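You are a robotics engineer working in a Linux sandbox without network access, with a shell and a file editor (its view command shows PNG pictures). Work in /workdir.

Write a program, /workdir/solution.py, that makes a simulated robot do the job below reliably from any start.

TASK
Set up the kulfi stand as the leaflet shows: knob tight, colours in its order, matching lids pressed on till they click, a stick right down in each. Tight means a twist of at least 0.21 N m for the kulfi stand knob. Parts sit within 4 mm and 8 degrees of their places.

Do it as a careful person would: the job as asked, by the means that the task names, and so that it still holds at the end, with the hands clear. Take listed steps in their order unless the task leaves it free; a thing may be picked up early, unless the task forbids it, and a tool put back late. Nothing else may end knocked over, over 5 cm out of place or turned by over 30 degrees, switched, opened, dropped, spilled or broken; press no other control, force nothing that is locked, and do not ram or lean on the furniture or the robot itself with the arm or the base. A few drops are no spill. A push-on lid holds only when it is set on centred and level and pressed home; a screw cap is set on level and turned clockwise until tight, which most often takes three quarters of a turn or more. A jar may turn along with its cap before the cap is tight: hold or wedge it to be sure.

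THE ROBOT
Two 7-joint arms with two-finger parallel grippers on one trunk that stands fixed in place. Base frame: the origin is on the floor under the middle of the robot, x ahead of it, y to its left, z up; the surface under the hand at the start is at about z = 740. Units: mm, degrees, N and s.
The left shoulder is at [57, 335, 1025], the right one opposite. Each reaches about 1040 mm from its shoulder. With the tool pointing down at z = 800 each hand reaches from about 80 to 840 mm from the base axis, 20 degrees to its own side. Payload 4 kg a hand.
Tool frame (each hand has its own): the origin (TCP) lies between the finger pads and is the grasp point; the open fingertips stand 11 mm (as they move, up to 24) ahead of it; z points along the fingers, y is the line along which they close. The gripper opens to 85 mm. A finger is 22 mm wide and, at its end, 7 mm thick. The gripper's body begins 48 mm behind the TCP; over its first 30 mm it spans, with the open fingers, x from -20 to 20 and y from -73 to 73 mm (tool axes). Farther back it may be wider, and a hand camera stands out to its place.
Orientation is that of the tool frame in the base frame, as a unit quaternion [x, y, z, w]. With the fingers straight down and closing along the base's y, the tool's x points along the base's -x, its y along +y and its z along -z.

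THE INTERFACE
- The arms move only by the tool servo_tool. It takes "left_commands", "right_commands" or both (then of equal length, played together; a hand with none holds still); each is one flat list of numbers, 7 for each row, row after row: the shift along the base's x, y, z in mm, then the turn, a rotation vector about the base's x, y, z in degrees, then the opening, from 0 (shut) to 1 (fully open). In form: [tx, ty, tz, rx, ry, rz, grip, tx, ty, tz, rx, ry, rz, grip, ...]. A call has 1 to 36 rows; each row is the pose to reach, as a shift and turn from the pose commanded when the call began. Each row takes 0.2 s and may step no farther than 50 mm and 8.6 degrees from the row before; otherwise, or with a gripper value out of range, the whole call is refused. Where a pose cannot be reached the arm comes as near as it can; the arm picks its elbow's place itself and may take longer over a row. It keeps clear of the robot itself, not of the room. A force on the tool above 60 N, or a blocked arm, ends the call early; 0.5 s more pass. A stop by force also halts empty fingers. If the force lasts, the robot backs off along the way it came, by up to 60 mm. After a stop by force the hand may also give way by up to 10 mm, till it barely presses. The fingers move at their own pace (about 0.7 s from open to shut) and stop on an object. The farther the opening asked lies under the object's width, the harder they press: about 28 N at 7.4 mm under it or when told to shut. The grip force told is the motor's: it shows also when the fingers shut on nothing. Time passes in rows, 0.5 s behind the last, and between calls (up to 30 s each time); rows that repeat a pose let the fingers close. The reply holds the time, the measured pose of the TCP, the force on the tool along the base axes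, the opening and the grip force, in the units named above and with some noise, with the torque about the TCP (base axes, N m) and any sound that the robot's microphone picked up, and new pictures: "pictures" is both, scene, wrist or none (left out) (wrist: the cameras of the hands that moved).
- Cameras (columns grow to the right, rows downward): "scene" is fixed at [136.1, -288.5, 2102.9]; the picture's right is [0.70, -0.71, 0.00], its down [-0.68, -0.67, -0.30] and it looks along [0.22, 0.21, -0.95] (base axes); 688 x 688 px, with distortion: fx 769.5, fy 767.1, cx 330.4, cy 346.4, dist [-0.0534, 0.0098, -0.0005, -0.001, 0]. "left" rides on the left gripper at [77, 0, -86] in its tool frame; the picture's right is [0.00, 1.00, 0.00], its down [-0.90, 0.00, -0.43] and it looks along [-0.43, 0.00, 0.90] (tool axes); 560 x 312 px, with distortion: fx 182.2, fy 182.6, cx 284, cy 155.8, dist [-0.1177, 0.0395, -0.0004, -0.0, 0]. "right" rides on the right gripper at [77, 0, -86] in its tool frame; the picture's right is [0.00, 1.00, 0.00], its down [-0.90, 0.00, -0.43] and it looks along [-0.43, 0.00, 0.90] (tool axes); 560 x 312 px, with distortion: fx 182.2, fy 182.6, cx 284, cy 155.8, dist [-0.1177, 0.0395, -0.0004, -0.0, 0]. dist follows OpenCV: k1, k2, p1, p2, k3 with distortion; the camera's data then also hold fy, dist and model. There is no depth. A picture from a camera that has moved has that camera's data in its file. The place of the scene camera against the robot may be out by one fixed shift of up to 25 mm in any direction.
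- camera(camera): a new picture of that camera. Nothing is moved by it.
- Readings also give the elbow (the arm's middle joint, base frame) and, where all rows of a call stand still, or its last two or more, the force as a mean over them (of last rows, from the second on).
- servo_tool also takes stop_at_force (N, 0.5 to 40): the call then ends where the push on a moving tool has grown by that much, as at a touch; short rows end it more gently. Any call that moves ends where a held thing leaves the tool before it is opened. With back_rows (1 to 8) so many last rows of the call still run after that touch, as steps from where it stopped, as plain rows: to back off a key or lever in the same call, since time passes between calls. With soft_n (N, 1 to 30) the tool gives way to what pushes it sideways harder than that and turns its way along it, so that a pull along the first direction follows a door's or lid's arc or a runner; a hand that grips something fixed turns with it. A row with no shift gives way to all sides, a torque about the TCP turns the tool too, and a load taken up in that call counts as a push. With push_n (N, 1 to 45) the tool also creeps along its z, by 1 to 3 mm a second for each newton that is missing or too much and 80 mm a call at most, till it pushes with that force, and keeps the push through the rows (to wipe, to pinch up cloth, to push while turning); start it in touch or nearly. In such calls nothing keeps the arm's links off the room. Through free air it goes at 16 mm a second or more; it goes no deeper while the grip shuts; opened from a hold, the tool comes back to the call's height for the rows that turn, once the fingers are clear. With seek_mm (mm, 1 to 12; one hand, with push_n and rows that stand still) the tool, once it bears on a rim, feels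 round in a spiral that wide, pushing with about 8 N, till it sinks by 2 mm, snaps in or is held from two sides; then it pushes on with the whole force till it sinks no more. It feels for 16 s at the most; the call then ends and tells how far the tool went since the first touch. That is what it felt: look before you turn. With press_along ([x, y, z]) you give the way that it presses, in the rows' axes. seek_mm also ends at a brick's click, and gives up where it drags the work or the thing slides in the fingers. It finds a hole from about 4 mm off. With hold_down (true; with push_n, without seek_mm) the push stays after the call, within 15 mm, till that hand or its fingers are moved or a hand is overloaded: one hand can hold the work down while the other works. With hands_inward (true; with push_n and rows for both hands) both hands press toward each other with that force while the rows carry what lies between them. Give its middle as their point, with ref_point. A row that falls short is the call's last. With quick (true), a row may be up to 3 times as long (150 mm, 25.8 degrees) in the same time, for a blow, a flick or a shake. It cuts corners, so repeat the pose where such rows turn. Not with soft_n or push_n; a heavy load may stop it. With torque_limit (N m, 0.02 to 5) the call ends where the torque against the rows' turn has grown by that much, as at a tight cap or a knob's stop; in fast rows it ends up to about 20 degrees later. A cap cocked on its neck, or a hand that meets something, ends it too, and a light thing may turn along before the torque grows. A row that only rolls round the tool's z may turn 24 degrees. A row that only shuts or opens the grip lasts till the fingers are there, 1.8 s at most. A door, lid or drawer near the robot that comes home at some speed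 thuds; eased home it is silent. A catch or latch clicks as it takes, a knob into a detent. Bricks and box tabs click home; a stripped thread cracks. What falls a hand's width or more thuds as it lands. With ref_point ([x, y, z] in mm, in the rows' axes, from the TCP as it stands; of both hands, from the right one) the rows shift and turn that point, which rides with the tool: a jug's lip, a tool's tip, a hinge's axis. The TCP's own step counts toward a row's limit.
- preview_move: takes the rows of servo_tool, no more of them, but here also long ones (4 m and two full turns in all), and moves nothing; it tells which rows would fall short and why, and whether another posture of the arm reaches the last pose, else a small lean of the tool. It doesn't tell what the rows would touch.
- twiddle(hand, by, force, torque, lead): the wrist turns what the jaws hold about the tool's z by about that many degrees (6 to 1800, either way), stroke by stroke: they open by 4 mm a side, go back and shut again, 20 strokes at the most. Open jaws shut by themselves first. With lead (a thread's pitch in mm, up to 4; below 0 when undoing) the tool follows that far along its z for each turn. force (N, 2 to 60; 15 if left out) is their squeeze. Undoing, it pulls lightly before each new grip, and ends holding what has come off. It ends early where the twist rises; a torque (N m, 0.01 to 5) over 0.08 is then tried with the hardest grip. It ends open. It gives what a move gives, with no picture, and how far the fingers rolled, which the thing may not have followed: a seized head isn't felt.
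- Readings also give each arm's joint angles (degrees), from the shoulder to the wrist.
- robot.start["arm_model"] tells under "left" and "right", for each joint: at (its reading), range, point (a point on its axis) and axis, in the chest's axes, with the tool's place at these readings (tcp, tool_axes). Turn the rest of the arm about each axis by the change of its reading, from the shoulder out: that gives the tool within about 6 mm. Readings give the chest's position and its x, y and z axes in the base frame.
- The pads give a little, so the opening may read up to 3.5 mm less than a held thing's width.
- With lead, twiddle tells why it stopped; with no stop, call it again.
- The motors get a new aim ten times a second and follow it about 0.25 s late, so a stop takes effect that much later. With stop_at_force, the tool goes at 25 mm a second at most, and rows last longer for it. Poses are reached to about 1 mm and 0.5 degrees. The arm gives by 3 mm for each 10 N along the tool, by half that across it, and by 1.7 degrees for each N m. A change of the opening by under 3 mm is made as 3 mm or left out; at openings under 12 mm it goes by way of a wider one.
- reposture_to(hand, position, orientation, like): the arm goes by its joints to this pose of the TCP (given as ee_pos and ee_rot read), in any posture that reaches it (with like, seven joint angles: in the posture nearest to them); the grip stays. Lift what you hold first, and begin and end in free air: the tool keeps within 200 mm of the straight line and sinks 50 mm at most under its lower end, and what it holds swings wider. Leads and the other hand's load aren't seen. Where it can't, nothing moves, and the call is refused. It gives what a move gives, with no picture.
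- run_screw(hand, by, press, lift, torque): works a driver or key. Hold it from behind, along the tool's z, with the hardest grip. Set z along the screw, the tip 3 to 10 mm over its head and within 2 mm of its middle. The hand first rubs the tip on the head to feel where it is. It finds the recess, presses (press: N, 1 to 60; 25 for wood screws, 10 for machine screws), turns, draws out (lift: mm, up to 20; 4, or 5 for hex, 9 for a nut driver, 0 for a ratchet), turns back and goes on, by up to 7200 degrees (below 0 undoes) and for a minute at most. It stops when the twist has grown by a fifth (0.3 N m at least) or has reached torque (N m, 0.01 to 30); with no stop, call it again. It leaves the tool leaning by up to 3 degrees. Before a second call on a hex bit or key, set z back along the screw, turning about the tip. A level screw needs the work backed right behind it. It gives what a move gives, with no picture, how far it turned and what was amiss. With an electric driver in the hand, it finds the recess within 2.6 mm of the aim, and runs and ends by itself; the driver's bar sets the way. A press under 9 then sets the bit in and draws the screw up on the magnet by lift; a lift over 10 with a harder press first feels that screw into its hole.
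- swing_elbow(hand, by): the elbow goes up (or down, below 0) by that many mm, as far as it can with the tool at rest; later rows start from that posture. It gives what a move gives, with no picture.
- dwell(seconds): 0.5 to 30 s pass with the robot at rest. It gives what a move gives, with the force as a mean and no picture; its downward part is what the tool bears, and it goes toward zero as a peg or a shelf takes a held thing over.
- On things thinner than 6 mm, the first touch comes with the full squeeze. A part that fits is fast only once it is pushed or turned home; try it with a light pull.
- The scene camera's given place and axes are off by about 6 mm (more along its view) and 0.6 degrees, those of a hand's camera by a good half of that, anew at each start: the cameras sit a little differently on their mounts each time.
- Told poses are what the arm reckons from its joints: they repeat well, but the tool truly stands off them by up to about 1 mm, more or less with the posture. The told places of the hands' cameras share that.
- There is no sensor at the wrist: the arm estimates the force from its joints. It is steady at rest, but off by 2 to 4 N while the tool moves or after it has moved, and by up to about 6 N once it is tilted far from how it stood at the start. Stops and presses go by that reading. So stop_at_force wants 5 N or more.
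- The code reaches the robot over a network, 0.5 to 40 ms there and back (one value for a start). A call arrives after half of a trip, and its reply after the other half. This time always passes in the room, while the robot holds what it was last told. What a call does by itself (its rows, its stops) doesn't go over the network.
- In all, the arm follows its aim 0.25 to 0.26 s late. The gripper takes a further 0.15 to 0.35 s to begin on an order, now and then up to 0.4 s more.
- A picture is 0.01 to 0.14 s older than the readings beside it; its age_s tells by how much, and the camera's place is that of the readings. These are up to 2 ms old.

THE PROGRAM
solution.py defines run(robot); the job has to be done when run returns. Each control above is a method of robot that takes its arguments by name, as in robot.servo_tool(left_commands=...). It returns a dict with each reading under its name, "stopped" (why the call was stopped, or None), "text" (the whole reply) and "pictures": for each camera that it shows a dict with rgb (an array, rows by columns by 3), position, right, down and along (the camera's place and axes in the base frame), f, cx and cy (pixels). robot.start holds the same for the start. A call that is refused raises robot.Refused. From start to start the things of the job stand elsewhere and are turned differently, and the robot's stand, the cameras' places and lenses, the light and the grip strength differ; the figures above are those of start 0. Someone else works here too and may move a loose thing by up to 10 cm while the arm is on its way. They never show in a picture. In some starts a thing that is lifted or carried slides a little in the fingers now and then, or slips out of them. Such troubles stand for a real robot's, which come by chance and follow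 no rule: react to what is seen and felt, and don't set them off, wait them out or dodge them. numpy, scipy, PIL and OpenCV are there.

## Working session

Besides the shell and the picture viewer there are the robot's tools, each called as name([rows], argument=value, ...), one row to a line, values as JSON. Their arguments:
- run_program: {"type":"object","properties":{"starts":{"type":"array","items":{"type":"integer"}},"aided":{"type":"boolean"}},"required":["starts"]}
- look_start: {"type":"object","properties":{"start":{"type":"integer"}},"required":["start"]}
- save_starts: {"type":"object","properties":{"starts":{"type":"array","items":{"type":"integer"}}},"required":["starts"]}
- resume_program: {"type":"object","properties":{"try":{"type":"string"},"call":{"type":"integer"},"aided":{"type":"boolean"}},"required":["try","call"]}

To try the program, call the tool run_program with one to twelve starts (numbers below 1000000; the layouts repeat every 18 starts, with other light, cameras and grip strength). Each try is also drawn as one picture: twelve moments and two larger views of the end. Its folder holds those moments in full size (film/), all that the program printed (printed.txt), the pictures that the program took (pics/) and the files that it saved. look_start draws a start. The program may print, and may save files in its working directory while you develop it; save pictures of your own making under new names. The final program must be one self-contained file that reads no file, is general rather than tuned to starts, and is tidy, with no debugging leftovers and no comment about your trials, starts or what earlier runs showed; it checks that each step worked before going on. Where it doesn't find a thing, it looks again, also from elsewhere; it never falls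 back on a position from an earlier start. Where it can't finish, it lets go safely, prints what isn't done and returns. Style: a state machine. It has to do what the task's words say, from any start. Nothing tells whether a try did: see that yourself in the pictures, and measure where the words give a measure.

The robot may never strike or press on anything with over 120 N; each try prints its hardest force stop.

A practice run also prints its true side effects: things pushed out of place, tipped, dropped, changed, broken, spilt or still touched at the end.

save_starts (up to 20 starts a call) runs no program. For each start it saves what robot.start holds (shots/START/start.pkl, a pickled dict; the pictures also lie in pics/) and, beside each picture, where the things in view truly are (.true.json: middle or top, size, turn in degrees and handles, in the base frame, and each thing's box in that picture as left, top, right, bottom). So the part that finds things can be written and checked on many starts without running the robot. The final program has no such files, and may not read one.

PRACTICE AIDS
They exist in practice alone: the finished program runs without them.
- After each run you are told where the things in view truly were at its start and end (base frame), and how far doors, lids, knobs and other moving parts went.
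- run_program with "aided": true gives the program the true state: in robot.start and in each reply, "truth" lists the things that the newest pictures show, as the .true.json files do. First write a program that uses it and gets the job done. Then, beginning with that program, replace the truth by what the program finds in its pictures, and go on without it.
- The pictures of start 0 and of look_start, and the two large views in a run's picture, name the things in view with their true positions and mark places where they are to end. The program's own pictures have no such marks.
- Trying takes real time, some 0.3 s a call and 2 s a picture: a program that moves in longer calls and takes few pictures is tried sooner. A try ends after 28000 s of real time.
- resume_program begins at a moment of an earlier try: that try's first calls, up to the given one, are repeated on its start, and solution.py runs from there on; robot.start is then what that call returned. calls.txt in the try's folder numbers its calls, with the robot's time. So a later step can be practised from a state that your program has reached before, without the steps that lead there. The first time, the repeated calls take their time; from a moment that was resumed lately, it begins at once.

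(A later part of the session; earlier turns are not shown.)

```bash
cd /workdir/dev; sed -n 520,900p p3.py
```

```text
        hand, kind, opening = self.hand, thing.kind, self.hand.opening
        goal = thing.grasp(heading, lean)
        hand.follow(goal.at_least(hand.place[2]))
        by_touch = 5 if kind is STICK and thing.lie is Lie.ASTRAY else 0
        left = hand.feel_down(goal.raised(-by_touch), slack=1.5 + 1.5 * by_touch) - by_touch
        note('grasp', 'left', left, 'err', hand.place - goal.place)  # DEV
        if left < 4 and level_distance(goal.place, hand.place) < 4:
            hand.grip(0)
            note('shut', hand.width, hand.reading('gripper_force'), hand.place - goal.place)  # DEV
            if -3.5 < hand.width - kind.width < 3 and hand.width > 3:
                hand.hold, hand.clicked = Hold.taken(thing, replace(goal, place=hand.place)), False
                thing.lie = Lie.HELD
                return True
            hand.grip(opening)
        hand.follow(hand.pose.raised(kind.bite + 22))
        return False

    def lift(self):
        """Raises what was taken; near the table's edge on a slope toward its middle, where there is room."""
        hand, posts = self.hand, self.table.posts()
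        low, points = hand.pose.raised(10), hand.points(0)
        top = low.at_least(self.clear_height(low, low, 0))
        run = np.clip(self.table.stand.foot[0] - 50 - low.place[0], 0, 120)
        slopes = (replace(top, place=top.place + share * run * bearing(angle))
                  for share in (1, 0.5) for angle in (0, 20, -20, 40, -40, 60, -60))
        gap = clearance(low.carry(points), posts, 8) - 1
        top = next((goal for goal in slopes if hand.strain(goal) < 3
                    and clearance(low.toward(goal, np.linspace(0, 1, 25)).carry(points), posts, 8).min() > gap), top)
        note('lift', top.place - low.place)  # DEV
        if not hand.follow(low, top, stride=35):
            raise Trouble('the hand was stopped as it rose')

    # Setting

    def measure_hold(self, least=0.0):
        """Looks how the thing sits in the fingers, and notes a slide of at least so much; gives the view past it."""
        hand, hold, view = self.hand, self.hand.hold, self.hand.view()
        kind, turn = hold.thing.kind, hand.turn * hold.turn
        if kind in (PLATE, MOULD, LID):
            pinch = hand.carry(hold.foot + kind.pinch * hold.axis)
            slides = [-depth * hold.axis for depth in np.arange(0, kind.bite, 4)] + [(4, 0, 0), (-4, 0, 0)]
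            fits = [fit_outline([view], hull_points(kind.profile) - kind.pinch * UP, hold.thing.look,
                                pinch + hand.turn.apply(slide), turn, shift=(1.5, 0.3, 1.5), tilt=(0.4, 1.5, 0), frame=hand.turn)
                    for slide in slides]
            fit = max(fits, key=lambda fit: fit.support + 0.12 * (fit is fits[0]))
            foot = fit.place - fit.turn.apply(kind.pinch * UP)
            note('hold', kind.name, least, 'sups', [round(float(f.support), 2) for f in fits], 'g', fit.growth, 'shift', hand.turn.inv().apply(fit.place - pinch), 'tilt', hand.turn.inv().apply((fit.turn * turn.inv()).as_rotvec(degrees=True)), 'w', hand.width)  # DEV
            if fit.support > 0.5 and np.linalg.norm(foot - hand.carry(hold.foot)) >= least:
                if kind is PLATE:
                    yaw = pattern_yaw([view], foot, ((foot[2] + kind.height, HOLE_RADIUS),))
                    fit.turn = yawed(yaw - fit.turn.as_euler('ZYX', degrees=True)[0]) * fit.turn
                hand.hold = Hold(hold.thing, hand.turn.inv().apply(foot - hand.place), hand.turn.inv() * fit.turn)
        return hand.past_load(view)

    def measure_tip(self, heading):
        """Holds the stick upright against the bare table, and looks where its two ends are."""
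        hand, hold = self.hand, self.hand.hold
        sight = attitude(heading, hold.lean).apply(hold.foot - hand.camera.place)
        midway = (hand.place + self.table.stand.foot) / 2 * (1, 1, 0) + (OVER_ALL + 50) * UP
        spots = grid(midway, 160, 160, 20)
        rays = spots[:, None] + np.linspace(0, 160, 17)[:, None] * sight / -sight[2]
        poses = hold.pose_for(spots, heading)
        costs = (level_distance(spots, midway) / 10 - clearance(rays, self.table.posts(), 35) + 2 * hand.strain(poses)
                 + np.maximum(self.table.stand.foot[0] - 150 - rays[:, -1, 0], 0))
        self.travel(self.easiest_pose(poses, costs / 2))
        view, pinch = hand.view(), hold.foot + STICK.pinch * hold.axis
        slide = hand.read_slide(view) - hold.slide
        if abs(slide) > 2.5:
            hold.foot = hold.foot - slide * hold.axis
        pixel = find_tip(view, *hand.carry([pinch, hold.foot]))
        if pixel is not None:
            tip = view.onto_level(pixel, hand.carry(hold.foot)[2])[0] - STICK.radius * bearing(heading)
            tip = hand.turn.inv().apply(tip - hand.place)
            hand.hold = replace(hold, foot=tip, turn=Rotation.align_vectors([pinch - tip], [hold.axis])[0] * hold.turn)
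        note('tip', 'base', hold.slide, 'slide', slide, 'NOT SEEN' if pixel is None else hand.hold.foot - hold.foot, 'world', hand.carry(hand.hold.foot), truth_near(Thing(STICK, '', hand.carry(hand.hold.foot))))  # DEV

    def find_seat(self, heading):
        """Carries the held part to the stand, and looks for what it is set on; gives where its foot belongs."""
        hand, table, (kind, slot) = self.hand, self.table, self.step
        for distance in (200, 200, 300, 200):
            aim = table.seat(kind, slot) + (kind.entry - kind.seat) * UP
            if kind is PLATE:       # it is so wide that the camera has to look past it
                aside = bearing(heading + 90)
                aim = table.stand.foot + math.copysign(180, aside @ (hand.place - aim)) * aside + 50 * UP
            self.travel(hand.vantage(aim, heading, hand.hold.lean, distance))
            view = self.measure_hold()
            foot = table.locate_built(SUPPORT[kind], slot, view) if kind in SUPPORT else None
            if foot is not None:
                return foot + (kind.seat - SUPPORT[kind].seat) * UP
            if table.locate_stand([view]) < 10 and kind not in SUPPORT:
                if kind is PLATE and level_distance(table.stand.foot, self.stand_for[hand].foot) < 2.5:
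                    table.stand = replace(self.stand_for[hand])
                return table.seat(kind, slot)
        raise Trouble(f'the place for the {kind.name} is not in sight')

    def seat_pose(self, foot, heading):
        """The pose, near this heading, at which the held part stands on a foot; the plate with its holes in line."""
        hold = self.hand.hold
        if hold.thing.kind is PLATE:
            held_yaw = (attitude(heading, hold.lean) * hold.turn).as_euler('ZYX', degrees=True)[0]
            heading += wrap(self.table.stand.yaw - held_yaw, 60)
        return hold.pose_for(foot, heading)

    def set_down(self, foot, heading):
        """Lowers the held part onto its seat, feeling for the way in if need be; tells whether it got there."""
        hand, (kind, slot) = self.hand, self.step
        goal, poise = self.seat_pose(foot, heading), kind.entry - kind.seat + kind.bite + 6
        self.travel(goal.raised(poise))
        hand.follow(goal.raised(poise))
        view = self.measure_hold(least=1.5)
        lid = self.table.locate_built(LID, slot, view) if kind is STICK else None
        goal = self.seat_pose(foot if lid is None else lid + (STICK.seat - LID.seat) * UP, goal.heading)
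        goal = spoil(self, goal)  # DEV
        if not hand.follow(goal.raised(poise)) or level_distance(hand.place, goal.place) > 4:
            self.misses.append((hand, goal))
            return False
        left = hand.feel_down(goal.raised(-10), slack=12.5) - 10
        note('set down', kind.name, 'left', left, 'err', (hand.place - goal.place)[:2], 'F', hand.reading('ft_force'), hand.reply['stopped'] is not None)  # DEV
        if left > kind.slack and kind is not STICK:     # a stick would only swivel in the fingers
            hand.send(np.zeros((3, 7)), push_n=8, seek_mm=4, press_along=[0, 0, -1])
            note('seek', hand.place - goal.place, hand.reply['text'][-300:])  # DEV
            left = hand.feel_down(hand.pose.raised(goal.place[2] - 10 - hand.place[2]), slack=12.5) - 10
            note('after seek', left)  # DEV
        return -6 < left <= kind.slack or hand.clicked

    def let_go(self, margin):
        """Opens the fingers, and lifts them off the part."""
        hand, kind = self.hand, self.hand.hold.thing.kind
        hand.release(kind.width + margin)
        hand.follow(hand.pose.raised(kind.bite + 45))

    def find_built(self):
        """The foot of the mould or lid just set, seen from two sides if need be."""
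        hand, (kind, slot) = self.hand, self.step
        foot = self.table.locate_built(kind, slot, hand.view())
        if foot is None:
            top = self.table.seat(kind, slot) + kind.height * UP
            ahead = hand.azimuth(top)
            self.travel(hand.vantage(top, ahead - math.copysign(50, hand.pose.heading - ahead), 0, 200))
            foot = self.table.locate_built(kind, slot, hand.view())
        if foot is None:
            raise Trouble(f'the {kind.name} is not in its place')
        return foot

    def touch_top(self, top, opening, poise):
        """Sets the fingertips on something from so far above; gives by how much it is higher than this point."""
        hand = self.hand
        headings, leans = map(np.ravel, np.meshgrid(HEADINGS, (0, 10, 20, 30)))
        by_edge = (leans > 0) & (self.part.kind is LID)
        tips = np.outer(by_edge, (-11, 0, 0)) + tip_reach(opening) * UP
        poses = Pose(top - attitude(headings, leans).apply(tips), headings, leans)
        costs = self.awkwardness(hand, poses, opening, self.table.posts(step=self.step))
        goal = self.easiest_pose(poses, costs + (leans / 12) ** 2 + np.abs(headings - hand.pose.heading) / 100)
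        self.travel(goal.raised(poise + 10), opening)
        hand.follow(goal.raised(poise))
        return hand.feel_down(goal.raised(-8), slack=11) - 8

    def stroke(self):
        """Presses the knob, so that the stand stays put, and turns it as far as the wrist goes; tells if it is tight."""
        hand, push, opening = self.hand, 10 * GIVE, KNOB.width + 10
        hand.grip(0)
        if abs(hand.width - KNOB.width) > 5:
            hand.grip(opening)
            raise Trouble('the knob is not on the stud')
        hand.send([[0, 0, -push, 0, 0, 0, 0]])
        ahead, before, twists = hand.azimuth(hand.place), hand.twist, []
        turns = np.arange(12, max(hand.pose.heading - ahead + 135, 13), 12)
        stopped = hand.send([[0, 0, -THREAD_PITCH * turn / 360, 0, 0, -turn, 0] for turn in turns], torque_limit=0.35)['stopped']
        note('stroke', hand.pose.heading - ahead, hand.place, 'F', hand.reading('ft_force'), 'M', before, hand.twist, 'w', hand.width, bool(stopped))  # DEV
        if stopped:
            hand.send([[0, 0, -push, 0, 0, 0, 0]])
        if stopped or hand.twist - before > TIGHT:
            for _ in range(3):
                hand.send([[0, 0, 0, 0, 0, -turn, 0] for turn in (2, 4, 4)])
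                twists.append(hand.twist)
        hand.grip(opening)
        if twists: note('nudges', twists, 'open', hand.twist)  # DEV
        tight = bool(twists) and np.mean(twists[1:]) - hand.twist > TIGHT
        back = 0 if tight else ahead + 130 - hand.pose.heading
        hand.send([[0, 0, push, 0, 0, turn, opening] for turn in np.linspace(0, back, 2 + int(abs(back) / 23))])
        return tight

    def complete(self):
        self.table.loose.remove(self.part)
        self.table.done.add(self.step)
        self.entries.clear()
        self.misses.clear()
        return State.FETCH if self.table.open_steps() else State.DONE

    # The states

    def unfold(self):
        for hand in self.hands:
            hand.unfold()
        return State.SURVEY

    def survey(self):
        """Looks over the whole table: reads the leaflet, and takes or checks the stock."""
        table = self.table
        scene = View(self.robot.camera(camera='scene')['pictures']['scene'], self.scene_camera)
        views = self.look_round()
        if not table.order:
            orders = Counter(filter(None, map(read_leaflet, views + [scene])))
            note('leaflet', orders)  # DEV
            if not orders:
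                raise Trouble('the leaflet is not legible')
            table.order = orders.most_common(1)[0][0]
        if table.loose:
            table.locate_stand(views)
        else:
            self.align_scene(scene, views)
        self.overview = views + [scene] * bool(self.scene_camera.correction.any())
        table.leaflet = find_leaflet(self.overview, table.stand.foot)
        if not table.locate_rack(self.overview) and not table.rack:
            raise Trouble('the stick rack is not in sight')
        (table.check_stock if table.loose else table.take_stock)(self.overview)
        return State.HUNT

    def hunt(self):
        """Looks for the lost parts, the bulky ones first; a stick that was left in a lid is felt for."""
        lost = [thing for thing in self.table.loose if thing.lie is Lie.LOST]
        for thing in sorted(lost, key=lambda thing: (PLATE, MOULD, LID, KNOB, STICK).index(thing.kind)):
            placed = thing.kind is STICK and self.table.step_under(thing) or self.track_down(thing)
            if placed and self.table.step_under(thing):
                self.part, self.step, self.hand.clicked = thing, self.table.step_under(thing), False
                return FINISHING[thing.kind]
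        return State.FETCH

    def fetch(self):
        """Takes a part for the next step of the leaflet."""
        kind = self.table.open_steps()[0][0]
        things = [thing for thing in self.table.loose if thing.kind is kind and thing.known]
        self.searches = 0 if things else self.searches + 1
        if not things:
            return State.SET_ASIDE if self.searches < SEARCHES else State.GIVE_UP
        option = self.plan(things)
        thing, heading, lean = option.thing, option.pose.heading, option.pose.lean
        self.travel(option.pose.raised(kind.bite + 22), max(kind.width + 14, 24))
        if thing.lie is Lie.READY and not self.sight(thing, heading, lean):
            return State.FETCH
        if not self.grasp(thing, heading, lean):
            again = any(level_distance(pose.place, option.pose.place) < 20 for _, pose in self.misses)
            self.misses.append((self.hand, option.pose))
            if thing.lie is Lie.READY and not again:
                return State.FETCH
            thing.lie = Lie.LOST
            raise Trouble(f'the {kind.name} could not be taken')
        self.part, self.step = thing, option.step
        if kind is STICK:
            self.hand.hold.slide = self.hand.read_slide(self.hand.view())
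        self.lift()
        return State.PLACE if option.step else State.SET_ASIDE

    def place(self):
        """Brings the held part onto its seat, and lets go of it."""
        hand, kind = self.hand, self.part.kind
        for _ in range(3):
            heading = self.easiest_pose(*self.seatings(hand, hand.hold, self.step, hand.pose.heading)).heading
            if kind is STICK:
                self.measure_tip(heading)
            if self.set_down(self.find_seat(heading), heading):
                break
        else:
            raise Trouble(f'the {kind.name} does not go into its place')
        if kind.push:
            hand.press(kind.push)
            note('press', hand.clicked, hand.place, hand.width)  # DEV
        self.let_go(9)
        return FINISHING[kind]

    def check_plate(self):
        """Sees that the plate's holes stand over the stand's rings; else it is taken off again."""
        stand = self.table.stand
        turn = wrap(pattern_yaw([self.hand.view()], stand.foot, PLATE_HOLES) - stand.yaw, 60)
        note('plate turn', turn)  # DEV
        if abs(turn) < 4:
            return self.complete()
        self.part.put(self.table.seat(*self.step) + PLATE.height / 2 * UP, UP, Lie.ASTRAY)
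        return State.FETCH

    def tighten(self):
        """Turns the knob clockwise, stroke by stroke, till its twist is felt."""
        hand = self.hand
        seated = Thing(KNOB, 'dark', self.table.seat(*self.step))
        goal = seated.grasp(hand.azimuth(seated.foot) + 130, 0)
        self.travel(goal, KNOB.width + 14)
        if hand.feel_down(goal, slack=1.5) > 3 or not any(self.stroke() for _ in range(16)):
            raise Trouble('the knob does not come tight')
        hand.follow(hand.pose.raised(55))
        return self.complete()

    def check_mould(self):
        self.find_built()
        return self.complete()

    def press_lid(self):
        """Presses a lid that has not clicked yet with the fingertips, on both sides of its collar."""
        hand = self.hand
        if not hand.clicked:
            foot = self.find_built()
            left = self.touch_top(foot + LID.height * UP, 26, 14)
            for force in (24, 36):
                if not hand.clicked:
                    hand.press(force)
            note('press home', hand.clicked, left)  # DEV
            hand.follow(hand.pose.raised(40))
            if not hand.clicked:
                self.part.put(foot + (LID.height / 2 + np.clip(left, 0, 6)) * UP, UP, Lie.ASTRAY)
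                return State.FETCH
        return self.complete()

    def push_stick(self):
        """Pushes the stick down by its top, and feels that this stands at the right height."""
        hand, seat = self.hand, self.table.seat(*self.step)
        poise = max(self.part.foot[2] - seat[2], 0) + 12
        left = self.touch_top(self.part.middle * (1, 1, 0) + (seat[2] + STICK.height) * UP, 0, poise)
        note('push stick', left)  # DEV
        hand.follow(hand.pose.raised(poise + 25))
        if abs(left) > 4.5:
            self.part.foot = seat * (1, 1, 0) + TABLE * UP
            raise Trouble('the stick is not right down')
        return self.complete()

    def set_aside(self):
        """Sets what is held down on a free spot, as upright as it can be, and brings the arm back to rest."""
        hand = self.hand
        if hand.hold:
            goal = self.easiest_pose(*self.restings(hand, hand.hold))
            note('aside', hand.hold.thing.kind.name, goal, 'tilt', wrap(hand.hold.lean - goal.lean))  # DEV
            self.travel(goal)
            hand.follow(goal.raised(25))
            left = hand.feel_down(goal.raised(-4), slack=8)
            note('aside left', left - 4)  # DEV
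            self.let_go(14)
        hand.follow(*self.route(hand.rest, hand.opening))
        return State.UNFOLD

    def finish(self):
        try:
            self.set_aside()
        except (Trouble, self.robot.Refused) as trouble:
            print(f'clearing the hands: {trouble}')
        missing = [kind.name if slot is None else f'{kind.name} {slot + 1}' for kind, slot in self.table.open_steps()]
        print('not done: ' + ', '.join(missing) if missing else 'the kulfi stand is set up')


def run(robot):
    Job(robot).run()
```

```bash
cd /workdir/dev; cat p2.py
```

```text
def find_slide(view, top, axis):
    """How far a held stick has slid down, going by where its dark top ends in the slit between the pads."""
    slides = np.arange(26, -18, -0.25)
    light = sample(view.edge_image('light'), view.project(top - slides[:, None] * axis))
    rise = (light[12:] - light[:-12]) * (light[:-12] < 0.5 * TABLE_GREY)
    steep = np.flatnonzero(rise > 0.25 * TABLE_GREY)
    return slides[6 + steep[0] + rise[steep[0]:][:12].argmax()] if len(steep) else math.nan


def find_tip(view, pinch, tip):
    """The pixel at which a held stick ends against the bare table; None if it is not seen."""
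    start, end = view.project(np.array([pinch + 0.3 * (tip - pinch), tip]))
    length = np.linalg.norm(end - start)
    along = (end - start) / length
    across = along[::-1] * (1, -1)
    runs, sides = np.arange(0, length + 40, 0.25), np.arange(-20, 20.1, 0.25)
    strip = sample(view.edge_image('wood'), start + runs[:, None, None] * along + sides[:, None] * across, cv2.INTER_CUBIC)
    ridge = cv2.GaussianBlur(strip - np.median(strip, axis=1, keepdims=True), (0, 0), sigmaX=3, sigmaY=1)
    column, track = ridge[0].argmax(), []
    for row in ridge:
        first = max(column - 2, 0)
        column = first + row[first:column + 3].argmax()
        track.append(column)
    strength = ridge[np.arange(len(runs)), track]
    faded = np.flatnonzero(strength < 0.3 * np.median(strength[:40]))
    if np.median(strength[:40]) < 8 or not len(faded) or faded[0] < 40:
        return None
    shaft = slice(faded[0] - 36, faded[0] - 14)
    last = np.flatnonzero(strength[:faded[0] + 1] > 0.5 * np.median(strength[shaft]))[-1]
    return start + runs[last] * along + sides[track[shaft]].mean() * across


# ---------------------------------------------------------------------------------------------
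# Moving

FULL_OPENING = 85.0
UPPER_ARM, FOREARM, WRIST_TO_TCP = 420.0, 315.0, 310.0
HEADINGS = np.arange(-220.0, 221.0, 10.0)
OVER_ALL = TABLE + 112      # clear of every part but the sticks
GIVE = 0.75                 # mm of command for each newton of push

# Points on the gripper's body, its camera and the wrist, in the tool frame.
HOUSING = np.array([(x, y, -48) for x in (-20, 0, 20) for y in np.linspace(-73, 73, 13)]
                   + [(x, y, -72) for x in range(30, 101, 14) for y in (-24, -8, 8, 24)]
                   + [(*45 * bearing(angle)[:2], z) for angle in range(0, 360, 45) for z in range(-330, -89, 40)])


class Trouble(Exception):
    """A step did not work as it should."""


def attitude(heading, lean):
    """The tool pointing down, with its camera toward the heading and its fingers leaning that way."""
    return yawed(heading) * pitched(-lean) * Rotation.from_quat([1, 0, 0, 0])


@dataclass(frozen=True)
class Pose:
    """A pose of the tool with the fingers closing level, or an array of such poses."""
    place: np.ndarray
    heading: float
    lean: float = 0.0

    def __getitem__(self, index):
        heading, lean = np.broadcast_arrays(self.heading, self.lean, self.place[:, 0])[:2]
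        return Pose(self.place[index], heading[index], lean[index])

    @property
    def turn(self):
        return attitude(self.heading, self.lean)

    def carry(self, points):
        """Where these points of the tool frame lie."""
        return self.place[..., None, :] + points @ np.swapaxes(self.turn.as_matrix(), -1, -2)

    def raised(self, rise):
        return replace(self, place=self.place + np.multiply.outer(rise, UP))

    def at_least(self, height):
        return self.raised(np.maximum(height - self.place[..., 2], 0))

    def toward(self, goal, share):
        return Pose(self.place + np.multiply.outer(share, goal.place - self.place),
                    self.heading + share * (goal.heading - self.heading), self.lean + share * (goal.lean - self.lean))

    def is_near(self, other):
        return (level_distance(self.place, other.place) < 30
                and math.hypot(self.heading - other.heading, 2 * (self.lean - other.lean)) < 25)


def steps_between(start, goal, stride):
    """Poses from start to goal, one a row, with short steps at both ends."""
    rows = max(np.linalg.norm(goal.place - start.place) / stride,
               math.hypot(goal.heading - start.heading, goal.lean - start.lean) / 7.8)
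    for count in itertools.count(1):
        steps = np.minimum(np.minimum(np.arange(1, count + 1), np.arange(count, 0, -1)) / 2.5, 1)
        if steps.sum() >= rows:
            return [start.toward(goal, share) for share in np.cumsum(steps) / steps.sum()]


def finger_points(opening):
    return np.array([(x, side * (opening / 2 + share * finger_thickness(behind)), tip_reach(opening) - behind)
                     for x in (-11, 0, 11) for side in (-1, 1) for share in (0, 1) for behind in (0, 15, 30, 42, 55)])


def clearance(points, posts, enough):
    """The least gap between each set of points and upright posts (x, y, radius, top); a gap overhead counts twice."""
    flat = points.reshape(-1, 3)
    gaps = np.full(len(flat), float(enough))
    for x, y, radius, top in posts:
        low = np.flatnonzero((flat[:, 2] < top + enough / 2) & (np.abs(flat[:, 0] - x) < radius + enough))
        gap = np.maximum(np.hypot(flat[low, 0] - x, flat[low, 1] - y) - radius, 2 * (flat[low, 2] - top))
        gaps[low] = np.minimum(gaps[low], gap)
    return gaps.reshape(points.shape[:-1]).min(-1)


class Lie(Enum):
    READY = auto()      # upright on the table or in the rack
    ASTRAY = auto()     # lying in some other known way
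    HELD = auto()
    LOST = auto()       # only its last place is known


@dataclass(eq=False)
class Thing:
    kind: Kind
    look: str
    foot: np.ndarray
    yaw: float = 0.0
    tilt: float = 0.0   # toward its yaw
    lie: Lie = Lie.READY

    @property
    def known(self):
        return self.lie in (Lie.READY, Lie.ASTRAY)

    @property
    def turn(self):
        return yawed(self.yaw) * pitched(self.tilt)

    @property
    def axis(self):
        return self.turn.apply(UP)

    @property
    def middle(self):
        return self.foot + self.kind.height / 2 * self.axis

    @property
    def points(self):
        return self.foot + self.turn.apply(hull_points(self.kind.profile, 24))

    @property
    def posts(self):
        kind, slant = self.kind, math.sin(math.radians(self.tilt))
        ends = self.foot + np.linspace(0, kind.height, 2 + int(slant * kind.height / 10))[:, None] * self.axis
        return [(*(first + second)[:2] / 2, max(kind.radius, 7), max(first[2], second[2]) + slant * kind.radius)
                for first, second in zip(ends, ends[1:])]

    def put(self, middle, axis, lie):
        self.foot, self.lie = middle - self.kind.height / 2 * axis, lie
        self.yaw = math.degrees(math.atan2(axis[1], axis[0]))
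        self.tilt = math.degrees(math.atan2(math.hypot(*axis[:2]), axis[2]))

    def turn_round(self):
        self.put(self.middle, -self.axis, self.lie)

    def grasp(self, heading, lean):
        """The pose at which the pads take it, with the fingertips short of what it lies on."""
        kind, slant = self.kind, np.radians(lean)
        pinch, floor = self.foot + kind.pinch * self.axis, self.points[:, 2].min() + (0 if kind is STICK else 2.5)
        lowest = pinch[2] - kind.bite * np.cos(slant) - 11 * np.abs(np.sin(slant))
        pose = Pose(pinch - attitude(heading, lean).apply((tip_reach(kind.width) - kind.bite) * UP), heading, lean)
        return pose.raised(np.maximum(floor - lowest, 0))


@dataclass
class Hold:
    """How a thing sits in the fingers: its foot and its turn in the tool frame."""
    thing: Thing
    foot: np.ndarray
    turn: Rotation
    slide: float = math.nan     # what the camera read for a stick before it was lifted

    @classmethod
    def taken(cls, thing, pose):
        """The hold that the fingers get when they shut at this pose; the pads centre and align the thing."""
        tilt = math.degrees(math.atan2(thing.axis @ bearing(pose.heading), thing.axis[2]))
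        turn = attitude(0, pose.lean + tilt).inv() * yawed(thing.yaw - pose.heading)
        pinch = pose.turn.inv().apply(thing.foot + thing.kind.pinch * thing.axis - pose.place) * (1, 0, 1)
        return cls(thing, pinch - turn.apply(thing.kind.pinch * UP), turn)

    @property
    def axis(self):
        return self.turn.apply(UP)

    @property
    def lean(self):
        """The tool's lean at which the thing is upright."""
        return math.degrees(math.atan2(self.axis[0], -self.axis[2]))

    @property
    def middle(self):
        return self.foot + self.thing.kind.height / 2 * self.axis

    @property
    def points(self):
        return self.foot + self.turn.apply(hull_points(self.thing.kind.profile, 24))

    def pose_for(self, foot, heading):
        """The tool's pose at which the thing stands upright on this foot."""
        return Pose(foot - attitude(heading, self.lean).apply(self.foot), heading, self.lean)


class Hand:
    """One arm, with its gripper, its camera and what it holds."""

    def __init__(self, robot, name):
        self.robot, self.name, self.side = robot, name, 1 if name == 'left' else -1
        self.reply = robot.start
        self.shoulder = np.add(robot.start['chest position'], robot.start['arm_model'][name]['point'][1])
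        self.rest = Pose(np.array([380.0, 560.0 * self.side, 1020.0]), 30.0 * self.side)
        self.camera = Camera(robot.start['pictures'][name], self.place, self.turn)
        self.opening, self.hold = FULL_OPENING, None
        self.clicked = False    # whether a click was heard since it last took something

    def reading(self, key):
        return np.array(self.reply[f'{self.name}_{key}'], float)

    @property
    def place(self):
        return self.reading('ee_pos')

    @property
    def turn(self):
        return Rotation.from_quat(self.reading('ee_rot'))

    @property
    def width(self):
        return float(self.reading('gripper_width'))

    @property
    def twist(self):
        """The torque against a clockwise turn."""
        return float(self.reading('moment')[2])

    @property
    def pose(self):
        closing, fingers = self.turn.as_matrix().T[1:]
        ahead = self.azimuth(self.place)
        heading = ahead + wrap(math.degrees(math.atan2(closing[0], -closing[1])) - ahead)
        return Pose(self.place, heading, math.degrees(math.atan2(fingers @ bearing(heading), -fingers[2])))

    def carry(self, points):
        """Where these points of the tool frame lie now."""
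        return self.place + self.turn.apply(points)

    def points(self, opening):
        """Points on the hand and its load, in the tool frame."""
        return np.vstack([finger_points(max(opening, self.width)), HOUSING] + ([self.hold.points] if self.hold else []))

    def azimuth(self, place):
        return np.degrees(np.arctan2(place[..., 1] - self.shoulder[1], place[..., 0] - self.shoulder[0]))

    def strain(self, pose):
        """How hard it is to take a pose with the elbow up; 0 is easy, 10 too hard."""
        def angle(first, second):
            return np.degrees(np.arctan2(first, second))

        across, closing, fingers = np.moveaxis(pose.turn.as_matrix(), -1, 0)
        wrist = pose.place - WRIST_TO_TCP * fingers
        span = np.linalg.norm(wrist - self.shoulder, axis=-1)
        pitch = (np.arcsin((wrist - self.shoulder)[..., 2] / span)
                 - np.arccos(np.clip((span ** 2 + FOREARM ** 2 - UPPER_ARM ** 2) / (2 * span * FOREARM), -1, 1)))
        forearm = yawed(self.azimuth(wrist)) * pitched(-np.degrees(pitch))
        along, sideways, over = np.moveaxis(forearm.inv().apply(fingers), -1, 0)
        bend, roll = angle(np.hypot(sideways, over), along), angle(np.abs(sideways), -over)
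        spin = angle(np.abs(forearm.inv().apply(closing)[..., 0]), forearm.inv().apply(across)[..., 0])
        crowding = 380 - level_distance(wrist, self.shoulder * (1, -1, 1))
        excess = np.maximum.reduce([(span - 660) / 65, (310 - span) / 55, (30 - bend) / 18, (bend - 100) / 20,
                                    (roll - 100) / 40, (spin - 135) / 35, crowding / 80, 0 * span])
        swing = np.abs(pose.heading - self.azimuth(pose.place))
        return 10 * excess ** 2 + (swing / 130) ** 2 + 100 * (swing > 135)

    def can_reach(self, *goals):
        """Whether the arm could go through the poses."""
        start, back, rows = self.pose, self.turn.inv(), [np.zeros(7)]
        for goal in goals:
            for pose in (start.toward(goal, share) for share in (0.25, 0.5, 0.75, 1)):
                turn = (pose.turn * back).as_rotvec(degrees=True)
                turn = min(turn, turn - 360 * unit(turn), key=lambda option: np.linalg.norm(option - rows[-1][3:6]))
                rows.append(np.r_[pose.place - self.place, turn, self.opening / FULL_OPENING])
            start = goal
        return 'fall short' not in self.robot.preview_move(**{f'{self.name}_commands': np.ravel(rows[1:]).tolist()})['text']

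    def send(self, rows, **options):
        """Plays rows of shift, turn and opening, all in mm and degrees; listens, and minds the load."""
        rows = np.array(rows, float)
        self.opening = rows[-1, 6]
        rows[:, 6] = np.clip(rows[:, 6] / FULL_OPENING, 0, 1)
        self.reply = self.robot.servo_tool(**{f'{self.name}_commands': rows.ravel().tolist()}, **options)
        self.clicked |= 'snap' in str(self.reply.get('heard'))
        if self.hold and not self.clicked:
            kind = self.hold.thing.kind
            if 'left the tool' in str(self.reply['stopped']) or self.width < 0.8 * kind.width - 2:
                self.release(kind.width + 14)
                raise Trouble(f'the {kind.name} slipped out of the fingers')
        return self.reply

    def follow(self, *goals, opening=None, stride=45.0, **options):
        """Goes through the poses in straight lines, and comes to rest; tells whether nothing stopped it."""
        opening = self.opening if opening is None else opening
        askew = (self.pose.turn * self.turn.inv()).as_rotvec(degrees=True)
        if np.linalg.norm(askew) > 4:
            self.send([[0, 0, 0, *turn, opening] for turn in np.linspace(0, askew, 2 + int(np.linalg.norm(askew) / 6))])
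        path = [self.pose]
        for goal in goals:
            path += steps_between(path[-1], goal, stride) + [goal]
        start, place, turn = path.pop(0), self.place, self.turn
        while path:
            chunk = list(itertools.takewhile(lambda pose: abs(pose.heading - start.heading) < 120, path[:36]))
            self.send([[*(pose.place - place), *(pose.turn * turn.inv()).as_rotvec(degrees=True), opening]
                       for pose in chunk], **options)
            start, path = chunk[-1], path[len(chunk):]
            place, turn = start.place, start.turn
            if self.reply['stopped'] or np.linalg.norm(self.place - place) > 40:
                return False
        return True

    def feel_down(self, goal, slack):
        """Lowers the tool till it meets something twice, or is within slack of the goal; gives the height left."""
        for _ in range(5):
            before = self.place[2]
            if self.follow(goal, stride=5, stop_at_force=8):
                break
            if before - self.place[2] < 1.5 or self.place[2] - goal.place[2] < slack:
                break
        return self.place[2] - goal.place[2]

    def press(self, force):
        """Pushes down with about this force, and eases off again."""
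        self.send([[0, 0, -GIVE * force * share, 0, 0, 0, self.opening] for share in (0.4, 0.7, 0.9, 1, 1, 1, 0.5, 0)])

    def grip(self, opening):
        self.send([[0, 0, 0, 0, 0, 0, opening]])

    def release(self, opening):
        """Opens the fingers; the thing counts as lost till it is seen or felt again."""
        hold, self.hold = self.hold, None
        hold.thing.put(self.carry(hold.middle), self.turn.apply(hold.axis), Lie.LOST)
        self.grip(max(opening, 24))

    def view(self):
        picture = self.robot.camera(camera=self.name)['pictures'][self.name]
        return View(picture, self.camera, self.place, self.turn, self.width)

    def read_slide(self, view):
        top = self.carry(self.hold.foot + STICK.height * self.hold.axis)
        return find_slide(view, top, self.turn.apply(self.hold.axis))

    def past_load(self, view):
        return view.hiding([self.carry(self.hold.points)]) if self.hold else view

    def vantage(self, point, heading, lean, distance):
        """A pose from which the camera sees the point clear of the fingers."""
        sight = np.array([-0.07, 0, 1]) * distance + self.camera.place
        return Pose(point - attitude(heading, lean).apply(sight), heading, lean)

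    def unfold(self):
        """Takes the resting pose with the elbow up and the wrist joints in mid-range."""
        self.reply = self.robot.reposture_to(hand=self.name, position=self.rest.place.tolist(),
                                             orientation=self.rest.turn.as_quat().tolist(),
                                             like=[-30 * self.side, 20, 0, 95, 0, 70, 0])
```

```bash
cd /workdir/dev; sed -n 1,330p p1.py
```

```text
"""Sets up the kulfi stand as its leaflet shows.

A state machine runs through the leaflet's steps: plate, knob, moulds, lids, sticks. Each part is
found afresh just before it is taken, is measured in the fingers, and is checked once it is set.
A part that goes missing is hunted for, and one that lies askew is set upright before it is used.
Lengths are in mm, angles in degrees, forces in N, torques in N m.
"""
import copy
import itertools
import math
from collections import Counter
from dataclasses import dataclass, replace
from enum import Enum, auto

import cv2
import numpy as np
from scipy.spatial.transform import Rotation

# ---------------------------------------------------------------------------------------------
# The parts


@dataclass(frozen=True)
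class Kind:
    name: str
    profile: tuple      # circles (height over the foot, radius) that span the shape
    width: float = 0    # between the pads
    pinch: float = 0    # height over the foot at which the pads take it
    bite: float = 0     # how far the fingertips reach past that height
    lean: float = 0     # how far the hand may lean with it
    entry: float = 0    # height of its foot over the table where it may first touch the stand
    seat: float = 0     # the same once it is set
    slack: float = 0    # how far over that height it may be felt to stop
    push: float = 0     # the force with which it is pressed before the fingers let go
    rests: tuple = ()   # tilts at which it may be let go on the table, each with a cost
    marks: tuple = ()   # rings (height, radius, side they show to, look, weight) that tell top from bottom

    @property
    def height(self):
        return self.profile[-1][0]

    @property
    def radius(self):
        return max(radius for _, radius in self.profile)

    @property
    def size(self):
        return math.hypot(self.radius, self.height / 2)


STAND = Kind('stand', ((8, 87.6),))
PLATE = Kind('plate', ((4, 87.9),), width=28.3, pinch=12, bite=4.5, lean=15, entry=81, seat=52, slack=3.5,
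             rests=((0, 0),))
KNOB = Kind('knob', ((0, 8), (8, 15.7), (26, 15.7)), width=31.4, pinch=18, bite=8, entry=81, seat=75, slack=4.5,
            rests=((0, 0), (10, 2), (90, 12), (105, 15)), marks=((0, 5, -1, 'brass', 0.6),))
MOULD = Kind('mould', ((0, 13), (73, 21), (85, 21)), width=42, pinch=82, bite=17, lean=25, entry=56, seat=8, slack=5,
             rests=((0, 0), (84, 12)))
LID = Kind('lid', ((0, 24.4), (11, 24.2)), width=48.8, pinch=7, bite=4.5, lean=20, entry=93, seat=83, slack=4.5, push=20,
           rests=((0, 0), (25, 1), (45, 2), (60, 5), (90, 15)),
           marks=((18, 1, 1, 'hole', 0.25), (9, 1, -1, 'hole', 0.25), (15, 3, 0, None, 0.15)))
STICK = Kind('stick', ((0, 2.7), (130, 2.7)), width=5.6, pinch=118, bite=12, lean=40, entry=102, seat=24, slack=20,
             rests=((90, 10), (70, 12), (50, 15)))

TABLE = 740.0
UP = np.array([0.0, 0.0, 1.0])
UPRIGHT = Rotation.identity()
HOLE_CIRCLE, HOLE_RADIUS = 62.0, 18.3
RACK_LENGTH, RACK_WIDTH, RACK_TOP, RACK_PITCH = 240.0, 50.0, TABLE + 40, 40.0

# Hue range, and the weights of red, green and blue that bring out an edge against grey or white.
TINTS = {'pink': ((-45, 6), (1, -1, 0)),
         'green': ((62, 170), (-0.7, 1, -0.3)),
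         'yellow': ((29, 58), (0.5, 0.5, -1)),
         'wood': ((6, 29), (1, -0.3, -0.7)),
         'cane': ((25, 44), (1, -0.3, -0.7)),
         'brass': ((15, 65), (0.5, 0.5, -1))}
COLOURS = ('pink', 'green', 'yellow')
TABLE_GREY = 110


def bearing(angle):
    """Level unit vectors at these angles."""
    angle = np.radians(angle)
    return np.stack([np.cos(angle), np.sin(angle), np.zeros_like(angle)], axis=-1)


def wrap(angle, period=360.0):
    return (angle + period / 2) % period - period / 2


def unit(vectors):
    return vectors / (np.linalg.norm(vectors, axis=-1, keepdims=True) + 1e-9)


def yawed(angle):
    return Rotation.from_rotvec(np.multiply.outer(angle, UP), degrees=True)


def pitched(angle):
    return Rotation.from_rotvec(np.multiply.outer(angle, (0, 1, 0)), degrees=True)


def level_distance(first, second):
    return np.linalg.norm((first - second)[..., :2], axis=-1)


def hull_points(profile, count=60):
    ring = bearing(np.arange(count) * 360 / count)
    return np.vstack([height * UP + radius * ring for height, radius in profile])


def tip_reach(opening):
    """How far the fingertips stand ahead of the TCP."""
    return math.sqrt(57.15 ** 2 - (opening / 2 - 4.925) ** 2) - 32.045


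def finger_thickness(behind_tip):
    return np.interp(behind_tip, (0, 30, 55), (7.5, 9, 31))


# ---------------------------------------------------------------------------------------------
# Seeing


class Camera:
    """A camera's mount on its carrier (a tool, or the base), and the correction found for it."""

    def __init__(self, picture, origin=np.zeros(3), turn=UPRIGHT):
        axes = np.column_stack([picture['right'], picture['down'], picture['along']])
        self.place = turn.inv().apply(np.array(picture['position']) - origin)
        self.axes = turn.inv() * Rotation.from_matrix(axes)
        self.correct(np.zeros(6))

    def correct(self, correction):
        self.correction = correction
        self.true_place = self.place + correction[:3]
        self.true_axes = (Rotation.from_rotvec(correction[3:], degrees=True) * self.axes).as_matrix()


class View:
    """One picture, with the geometry to project the room into it."""

    def __init__(self, picture, camera, origin=np.zeros(3), turn=UPRIGHT, opening=None):
        self.camera, self.origin, self.turn, self.opening = camera, origin, turn.as_matrix(), opening
        self.focal = np.array([picture['f'], picture.get('fy', picture['f'])])
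        self.centre = np.array([picture['cx'], picture['cy']])
        self.distortion = picture.get('dist', (0, 0, 0, 0, 0))
        self.rgb = self.balance(np.asarray(picture['rgb'], np.float32))
        self.size = np.array(self.rgb.shape[1::-1])
        self.hidden = np.zeros(self.rgb.shape[:2], np.uint8)
        self.cache = {}

    @staticmethod
    def balance(rgb):
        """Scales the channels so that the commonest dull colour, the table's, is a middle grey."""
        pixels = cv2.blur(rgb, (5, 5))[::4, ::4].reshape(-1, 3)
        top, low = pixels.max(1), pixels.min(1)
        dull = pixels[(top > 50) & (top < 190) & (top - low < 0.3 * top)]
        if len(dull) < 200:
            return rgb
        level = np.median(dull.mean(1))
        cast = np.median(dull / dull.mean(1, keepdims=True), axis=0)
        return (rgb / cast * (TABLE_GREY / level)).astype(np.float32)

    @property
    def eye(self):
        return self.origin + self.turn @ self.camera.true_place

    def project(self, points):
        local = (points - self.eye) @ (self.turn @ self.camera.true_axes)
        depth = np.maximum(local[..., 2], 1.0)
        x, y = np.clip(local[..., 0] / depth, -3, 3), np.clip(local[..., 1] / depth, -3, 3)
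        k1, k2, p1, p2, k3 = self.distortion
        r2 = x * x + y * y
        radial = 1 + r2 * (k1 + r2 * (k2 + r2 * k3))
        bent = np.stack([x * radial + 2 * p1 * x * y + p2 * (r2 + 2 * x * x),
                         y * radial + p1 * (r2 + 2 * y * y) + 2 * p2 * x * y], axis=-1)
        return bent * self.focal + self.centre

    def onto_level(self, pixels, height):
        """Where the rays of these pixels meet a level plane."""
        matrix = np.array([[self.focal[0], 0, self.centre[0]], [0, self.focal[1], self.centre[1]], [0, 0, 1]])
        flat = cv2.undistortPointsIter(np.asarray(pixels, float).reshape(-1, 1, 2), matrix,
                                       np.array(self.distortion, float), None, None, (3, 30, 1e-8))[:, 0]
        rays = np.c_[flat, np.ones(len(flat))] @ (self.turn @ self.camera.true_axes).T
        return self.eye + rays * ((height - self.eye[2]) / np.minimum(rays[:, 2], -1e-3))[:, None]

    def hiding(self, bodies, margin=2):
        """The same view, less what these convex bodies cover and a margin of some pixels."""
        view = copy.copy(self)
        view.hidden = self.hidden.copy()
        for points in bodies:
            outline = cv2.convexHull(np.round(self.project(points)).astype(np.int32))
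            cv2.fillConvexPoly(view.hidden, outline, 1)
            cv2.polylines(view.hidden, [outline], True, 1, 2 * margin)
        return view

    def sees(self, points):
        """Whether the points lie in the picture, and neither in a hidden part nor behind the gripper."""
        pixels = self.project(points)
        seen = ((pixels > 2) & (pixels < self.size - 3)).all(-1)
        seen &= sample(self.hidden, pixels, cv2.INTER_NEAREST) == 0
        if self.opening is None:
            return seen
        eye = self.camera.true_place
        rays = (points - self.origin) @ self.turn - eye
        for face in (12, -12):
            share = (face - eye[0]) / np.minimum(rays[..., 0], -1e-3)
            across = np.abs(eye[1] + share * rays[..., 1]) - self.opening / 2
            behind = tip_reach(self.opening) - eye[2] - share * rays[..., 2]
            finger = (behind > -2) & (across > -2) & (across < finger_thickness(behind) + 4)
            seen &= ~((share < 1) & (finger | (behind > 55)))
        return seen

    def likeness(self, look):
        """An image that is about 1 or more on things of this look, and about 0 on the table."""
        if look not in self.cache:
            light = np.log((self.rgb.mean(2) + 10) / (TABLE_GREY + 10)) / 0.3
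            if look in TINTS:
                smooth = cv2.GaussianBlur(self.rgb, (0, 0), 0.7)
                hue, saturation, value = cv2.split(cv2.cvtColor(smooth, cv2.COLOR_RGB2HSV))
                first, last = TINTS[look][0]
                inside = (last - first) / 2 - np.abs(wrap(hue - (first + last) / 2))
                dull = 0.1 if look in ('pink', 'green', 'wood') else 0.2
                image = (np.clip(inside / 6 + 0.5, 0, 1) * np.clip((saturation - dull) / 0.2, 0, 1)
                         * np.clip((value - 15) / 15, 0, 1))
                if look in ('cane', 'brass'):
                    image *= np.clip(light + 1.7, 0, 1)
            elif look == 'hole':
                image = np.abs(light - cv2.medianBlur(cv2.medianBlur(light, 5), 5)) / 1.5
            elif look == 'black':
                image = np.log((TABLE_GREY + 10) / (self.rgb.max(2) + 10)) / 0.3
            else:
                image = light if look == 'light' else -light
            self.cache[look] = image.astype(np.float32)
        return self.cache[look]

    def patches(self, look, width):
        """The likeness, within 0 and 1, of patches that are not much wider than so many mm."""
        if (look, width) not in self.cache:
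            image = self.likeness('black' if look == 'dark' else look)
            side = int((1.7 * width + 8) * self.focal[0] / (self.eye[2] - TABLE)) | 1
            image = np.minimum(image, cv2.morphologyEx(image, cv2.MORPH_TOPHAT, np.ones((side, side))))
            self.cache[look, width] = np.clip(image - {'light': 1, 'dark': 0.4}.get(look, 0), 0, 1)
        return self.cache[look, width]

    def edge_image(self, look):
        weights = TINTS[look][1] if look in TINTS else np.full(3, 1 / 3 if look == 'light' else -1 / 3)
        return self.rgb @ np.array(weights, np.float32)


def sample(image, pixels, method=cv2.INTER_LINEAR):
    flat = pixels.reshape(-1, 2).astype(np.float32)
    padded = np.vstack([flat, np.zeros((-len(flat) % 1024 or 1024, 2), np.float32)]).reshape(-1, 1024, 2)
    values = cv2.remap(image, padded, None, method, borderMode=cv2.BORDER_REPLICATE)
    return values.ravel()[:len(flat)].reshape(pixels.shape[:-1])


def outline_match(view, profile, look, feet):
    """For each place, the shares of an upright thing's outline that are borne out and that are in view."""
    heights, radii = np.array(profile, float).T
    ring = bearing(np.arange(24) * 15.0)
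    drop = np.maximum(view.eye[2] - feet[:, None, None, 2] - heights, 1.0)
    outermost = ((((feet - view.eye) @ ring.T)[..., None] + radii) / drop).argmax(-1)
    centres = feet[:, None] + heights[outermost][..., None] * UP
    pixel = np.linalg.norm(feet - view.eye, axis=1)[:, None, None] / view.focal[0]
    band, radius = np.maximum(1.3 * pixel, 2.0), radii[outermost][..., None]
    image = view.likeness(look)
    inner = np.maximum(*(sample(image, view.project(centres + (radius - share * band) * ring)) for share in (0.4, 1)))
    outer = sample(image, view.project(centres + (radius + 1.3 * band) * ring))
    if look == 'dark':
        outer = np.maximum(outer, -outer - 1)
    seen = view.sees(centres + radius * ring)
    return np.array([(np.clip(inner - outer, -1, 1) * seen).mean(1), seen.mean(1)])


def grid(centre, half_x, half_y, step):
    xs, ys = np.meshgrid(np.arange(-half_x, half_x + 1e-6, step), np.arange(-half_y, half_y + 1e-6, step))
    return centre + np.stack([xs.ravel(), ys.ravel(), np.zeros(xs.size)], axis=1)


def search(views, profile, look, feet, count=1):
    """The places that the views agree on, as (match, foot), the best first."""
    def match(places):
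        borne_out, in_view = sum(outline_match(view, profile, look, places) for view in views)
        return borne_out / np.maximum(in_view, 0.5 + 0.25 * len(views))

    height, radius = profile[-1]
    if look in TINTS:
        probes = feet[:, None] + height * UP + 0.7 * radius * bearing(np.arange(4) * 90.0)
        votes = sum(sample(view.likeness(look), view.project(probes)).mean(1) > 0.3 for view in views)
        feet = feet[votes >= (len(views) + 2) // 3]
    found = []
    matches = match(feet) if len(feet) else np.zeros(0)
    while len(feet) and len(found) < count + 2:
        nearby = grid(feet[matches.argmax()], 4, 4, 1)
        fine = match(nearby)
        found.append((fine.max(), nearby[fine.argmax()]))
        apart = np.linalg.norm(feet - found[-1][1], axis=1) > 1.6 * radius
        feet, matches = feet[apart], matches[apart]
    return sorted(found, key=lambda entry: -entry[0])[:count]


def hull_match(view, image, bodies, inside, outside):
    """For convex bodies, the shares of the outline that the image bears out and that are in view.

    The image is probed so many pixels inside and outside of the outline.
    """
    rows, pixels = np.arange(len(bodies))[:, None], view.project(bodies)
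    corners = (pixels @ bearing(np.arange(25) * 15.0)[:, :2].T).argmax(1)
    sides = np.diff(pixels[rows, corners], axis=1)
    lengths = np.linalg.norm(sides, axis=-1) + 1e-9
    run = np.cumsum(lengths, axis=1)
    stations = run[:, -1:] * (np.arange(40) + 0.5) / 40
    side = (run[:, None] < stations[..., None]).sum(-1)
    share = ((run[rows, side] - stations) / lengths[rows, side])[..., None]
    on = bodies[rows, corners[rows, side]] * share + bodies[rows, corners[rows, side + 1]] * (1 - share)
    at, normals = view.project(on), unit(sides[rows, side][..., ::-1] * (1, -1))
    contrast = sample(image, at - inside * normals) - 0.75 * sample(image, at + outside * normals)
    seen = view.sees(on)
    return np.array([(contrast * seen).mean(1), seen.mean(1)])


def pose_match(views, kind, look, middles, axes, marks=()):
    """How well the views bear out the outline, and the marks, of a thing with each of these middles and axes."""
    across = unit(np.cross(axes, (0.6, 0.48, 0.64)))
    frames = np.stack([across, np.cross(axes, across), axes], axis=1)

    def placed(profile, count):
        return middles[:, None] + (hull_points(profile, count) - kind.height / 2 * UP) @ frames
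```

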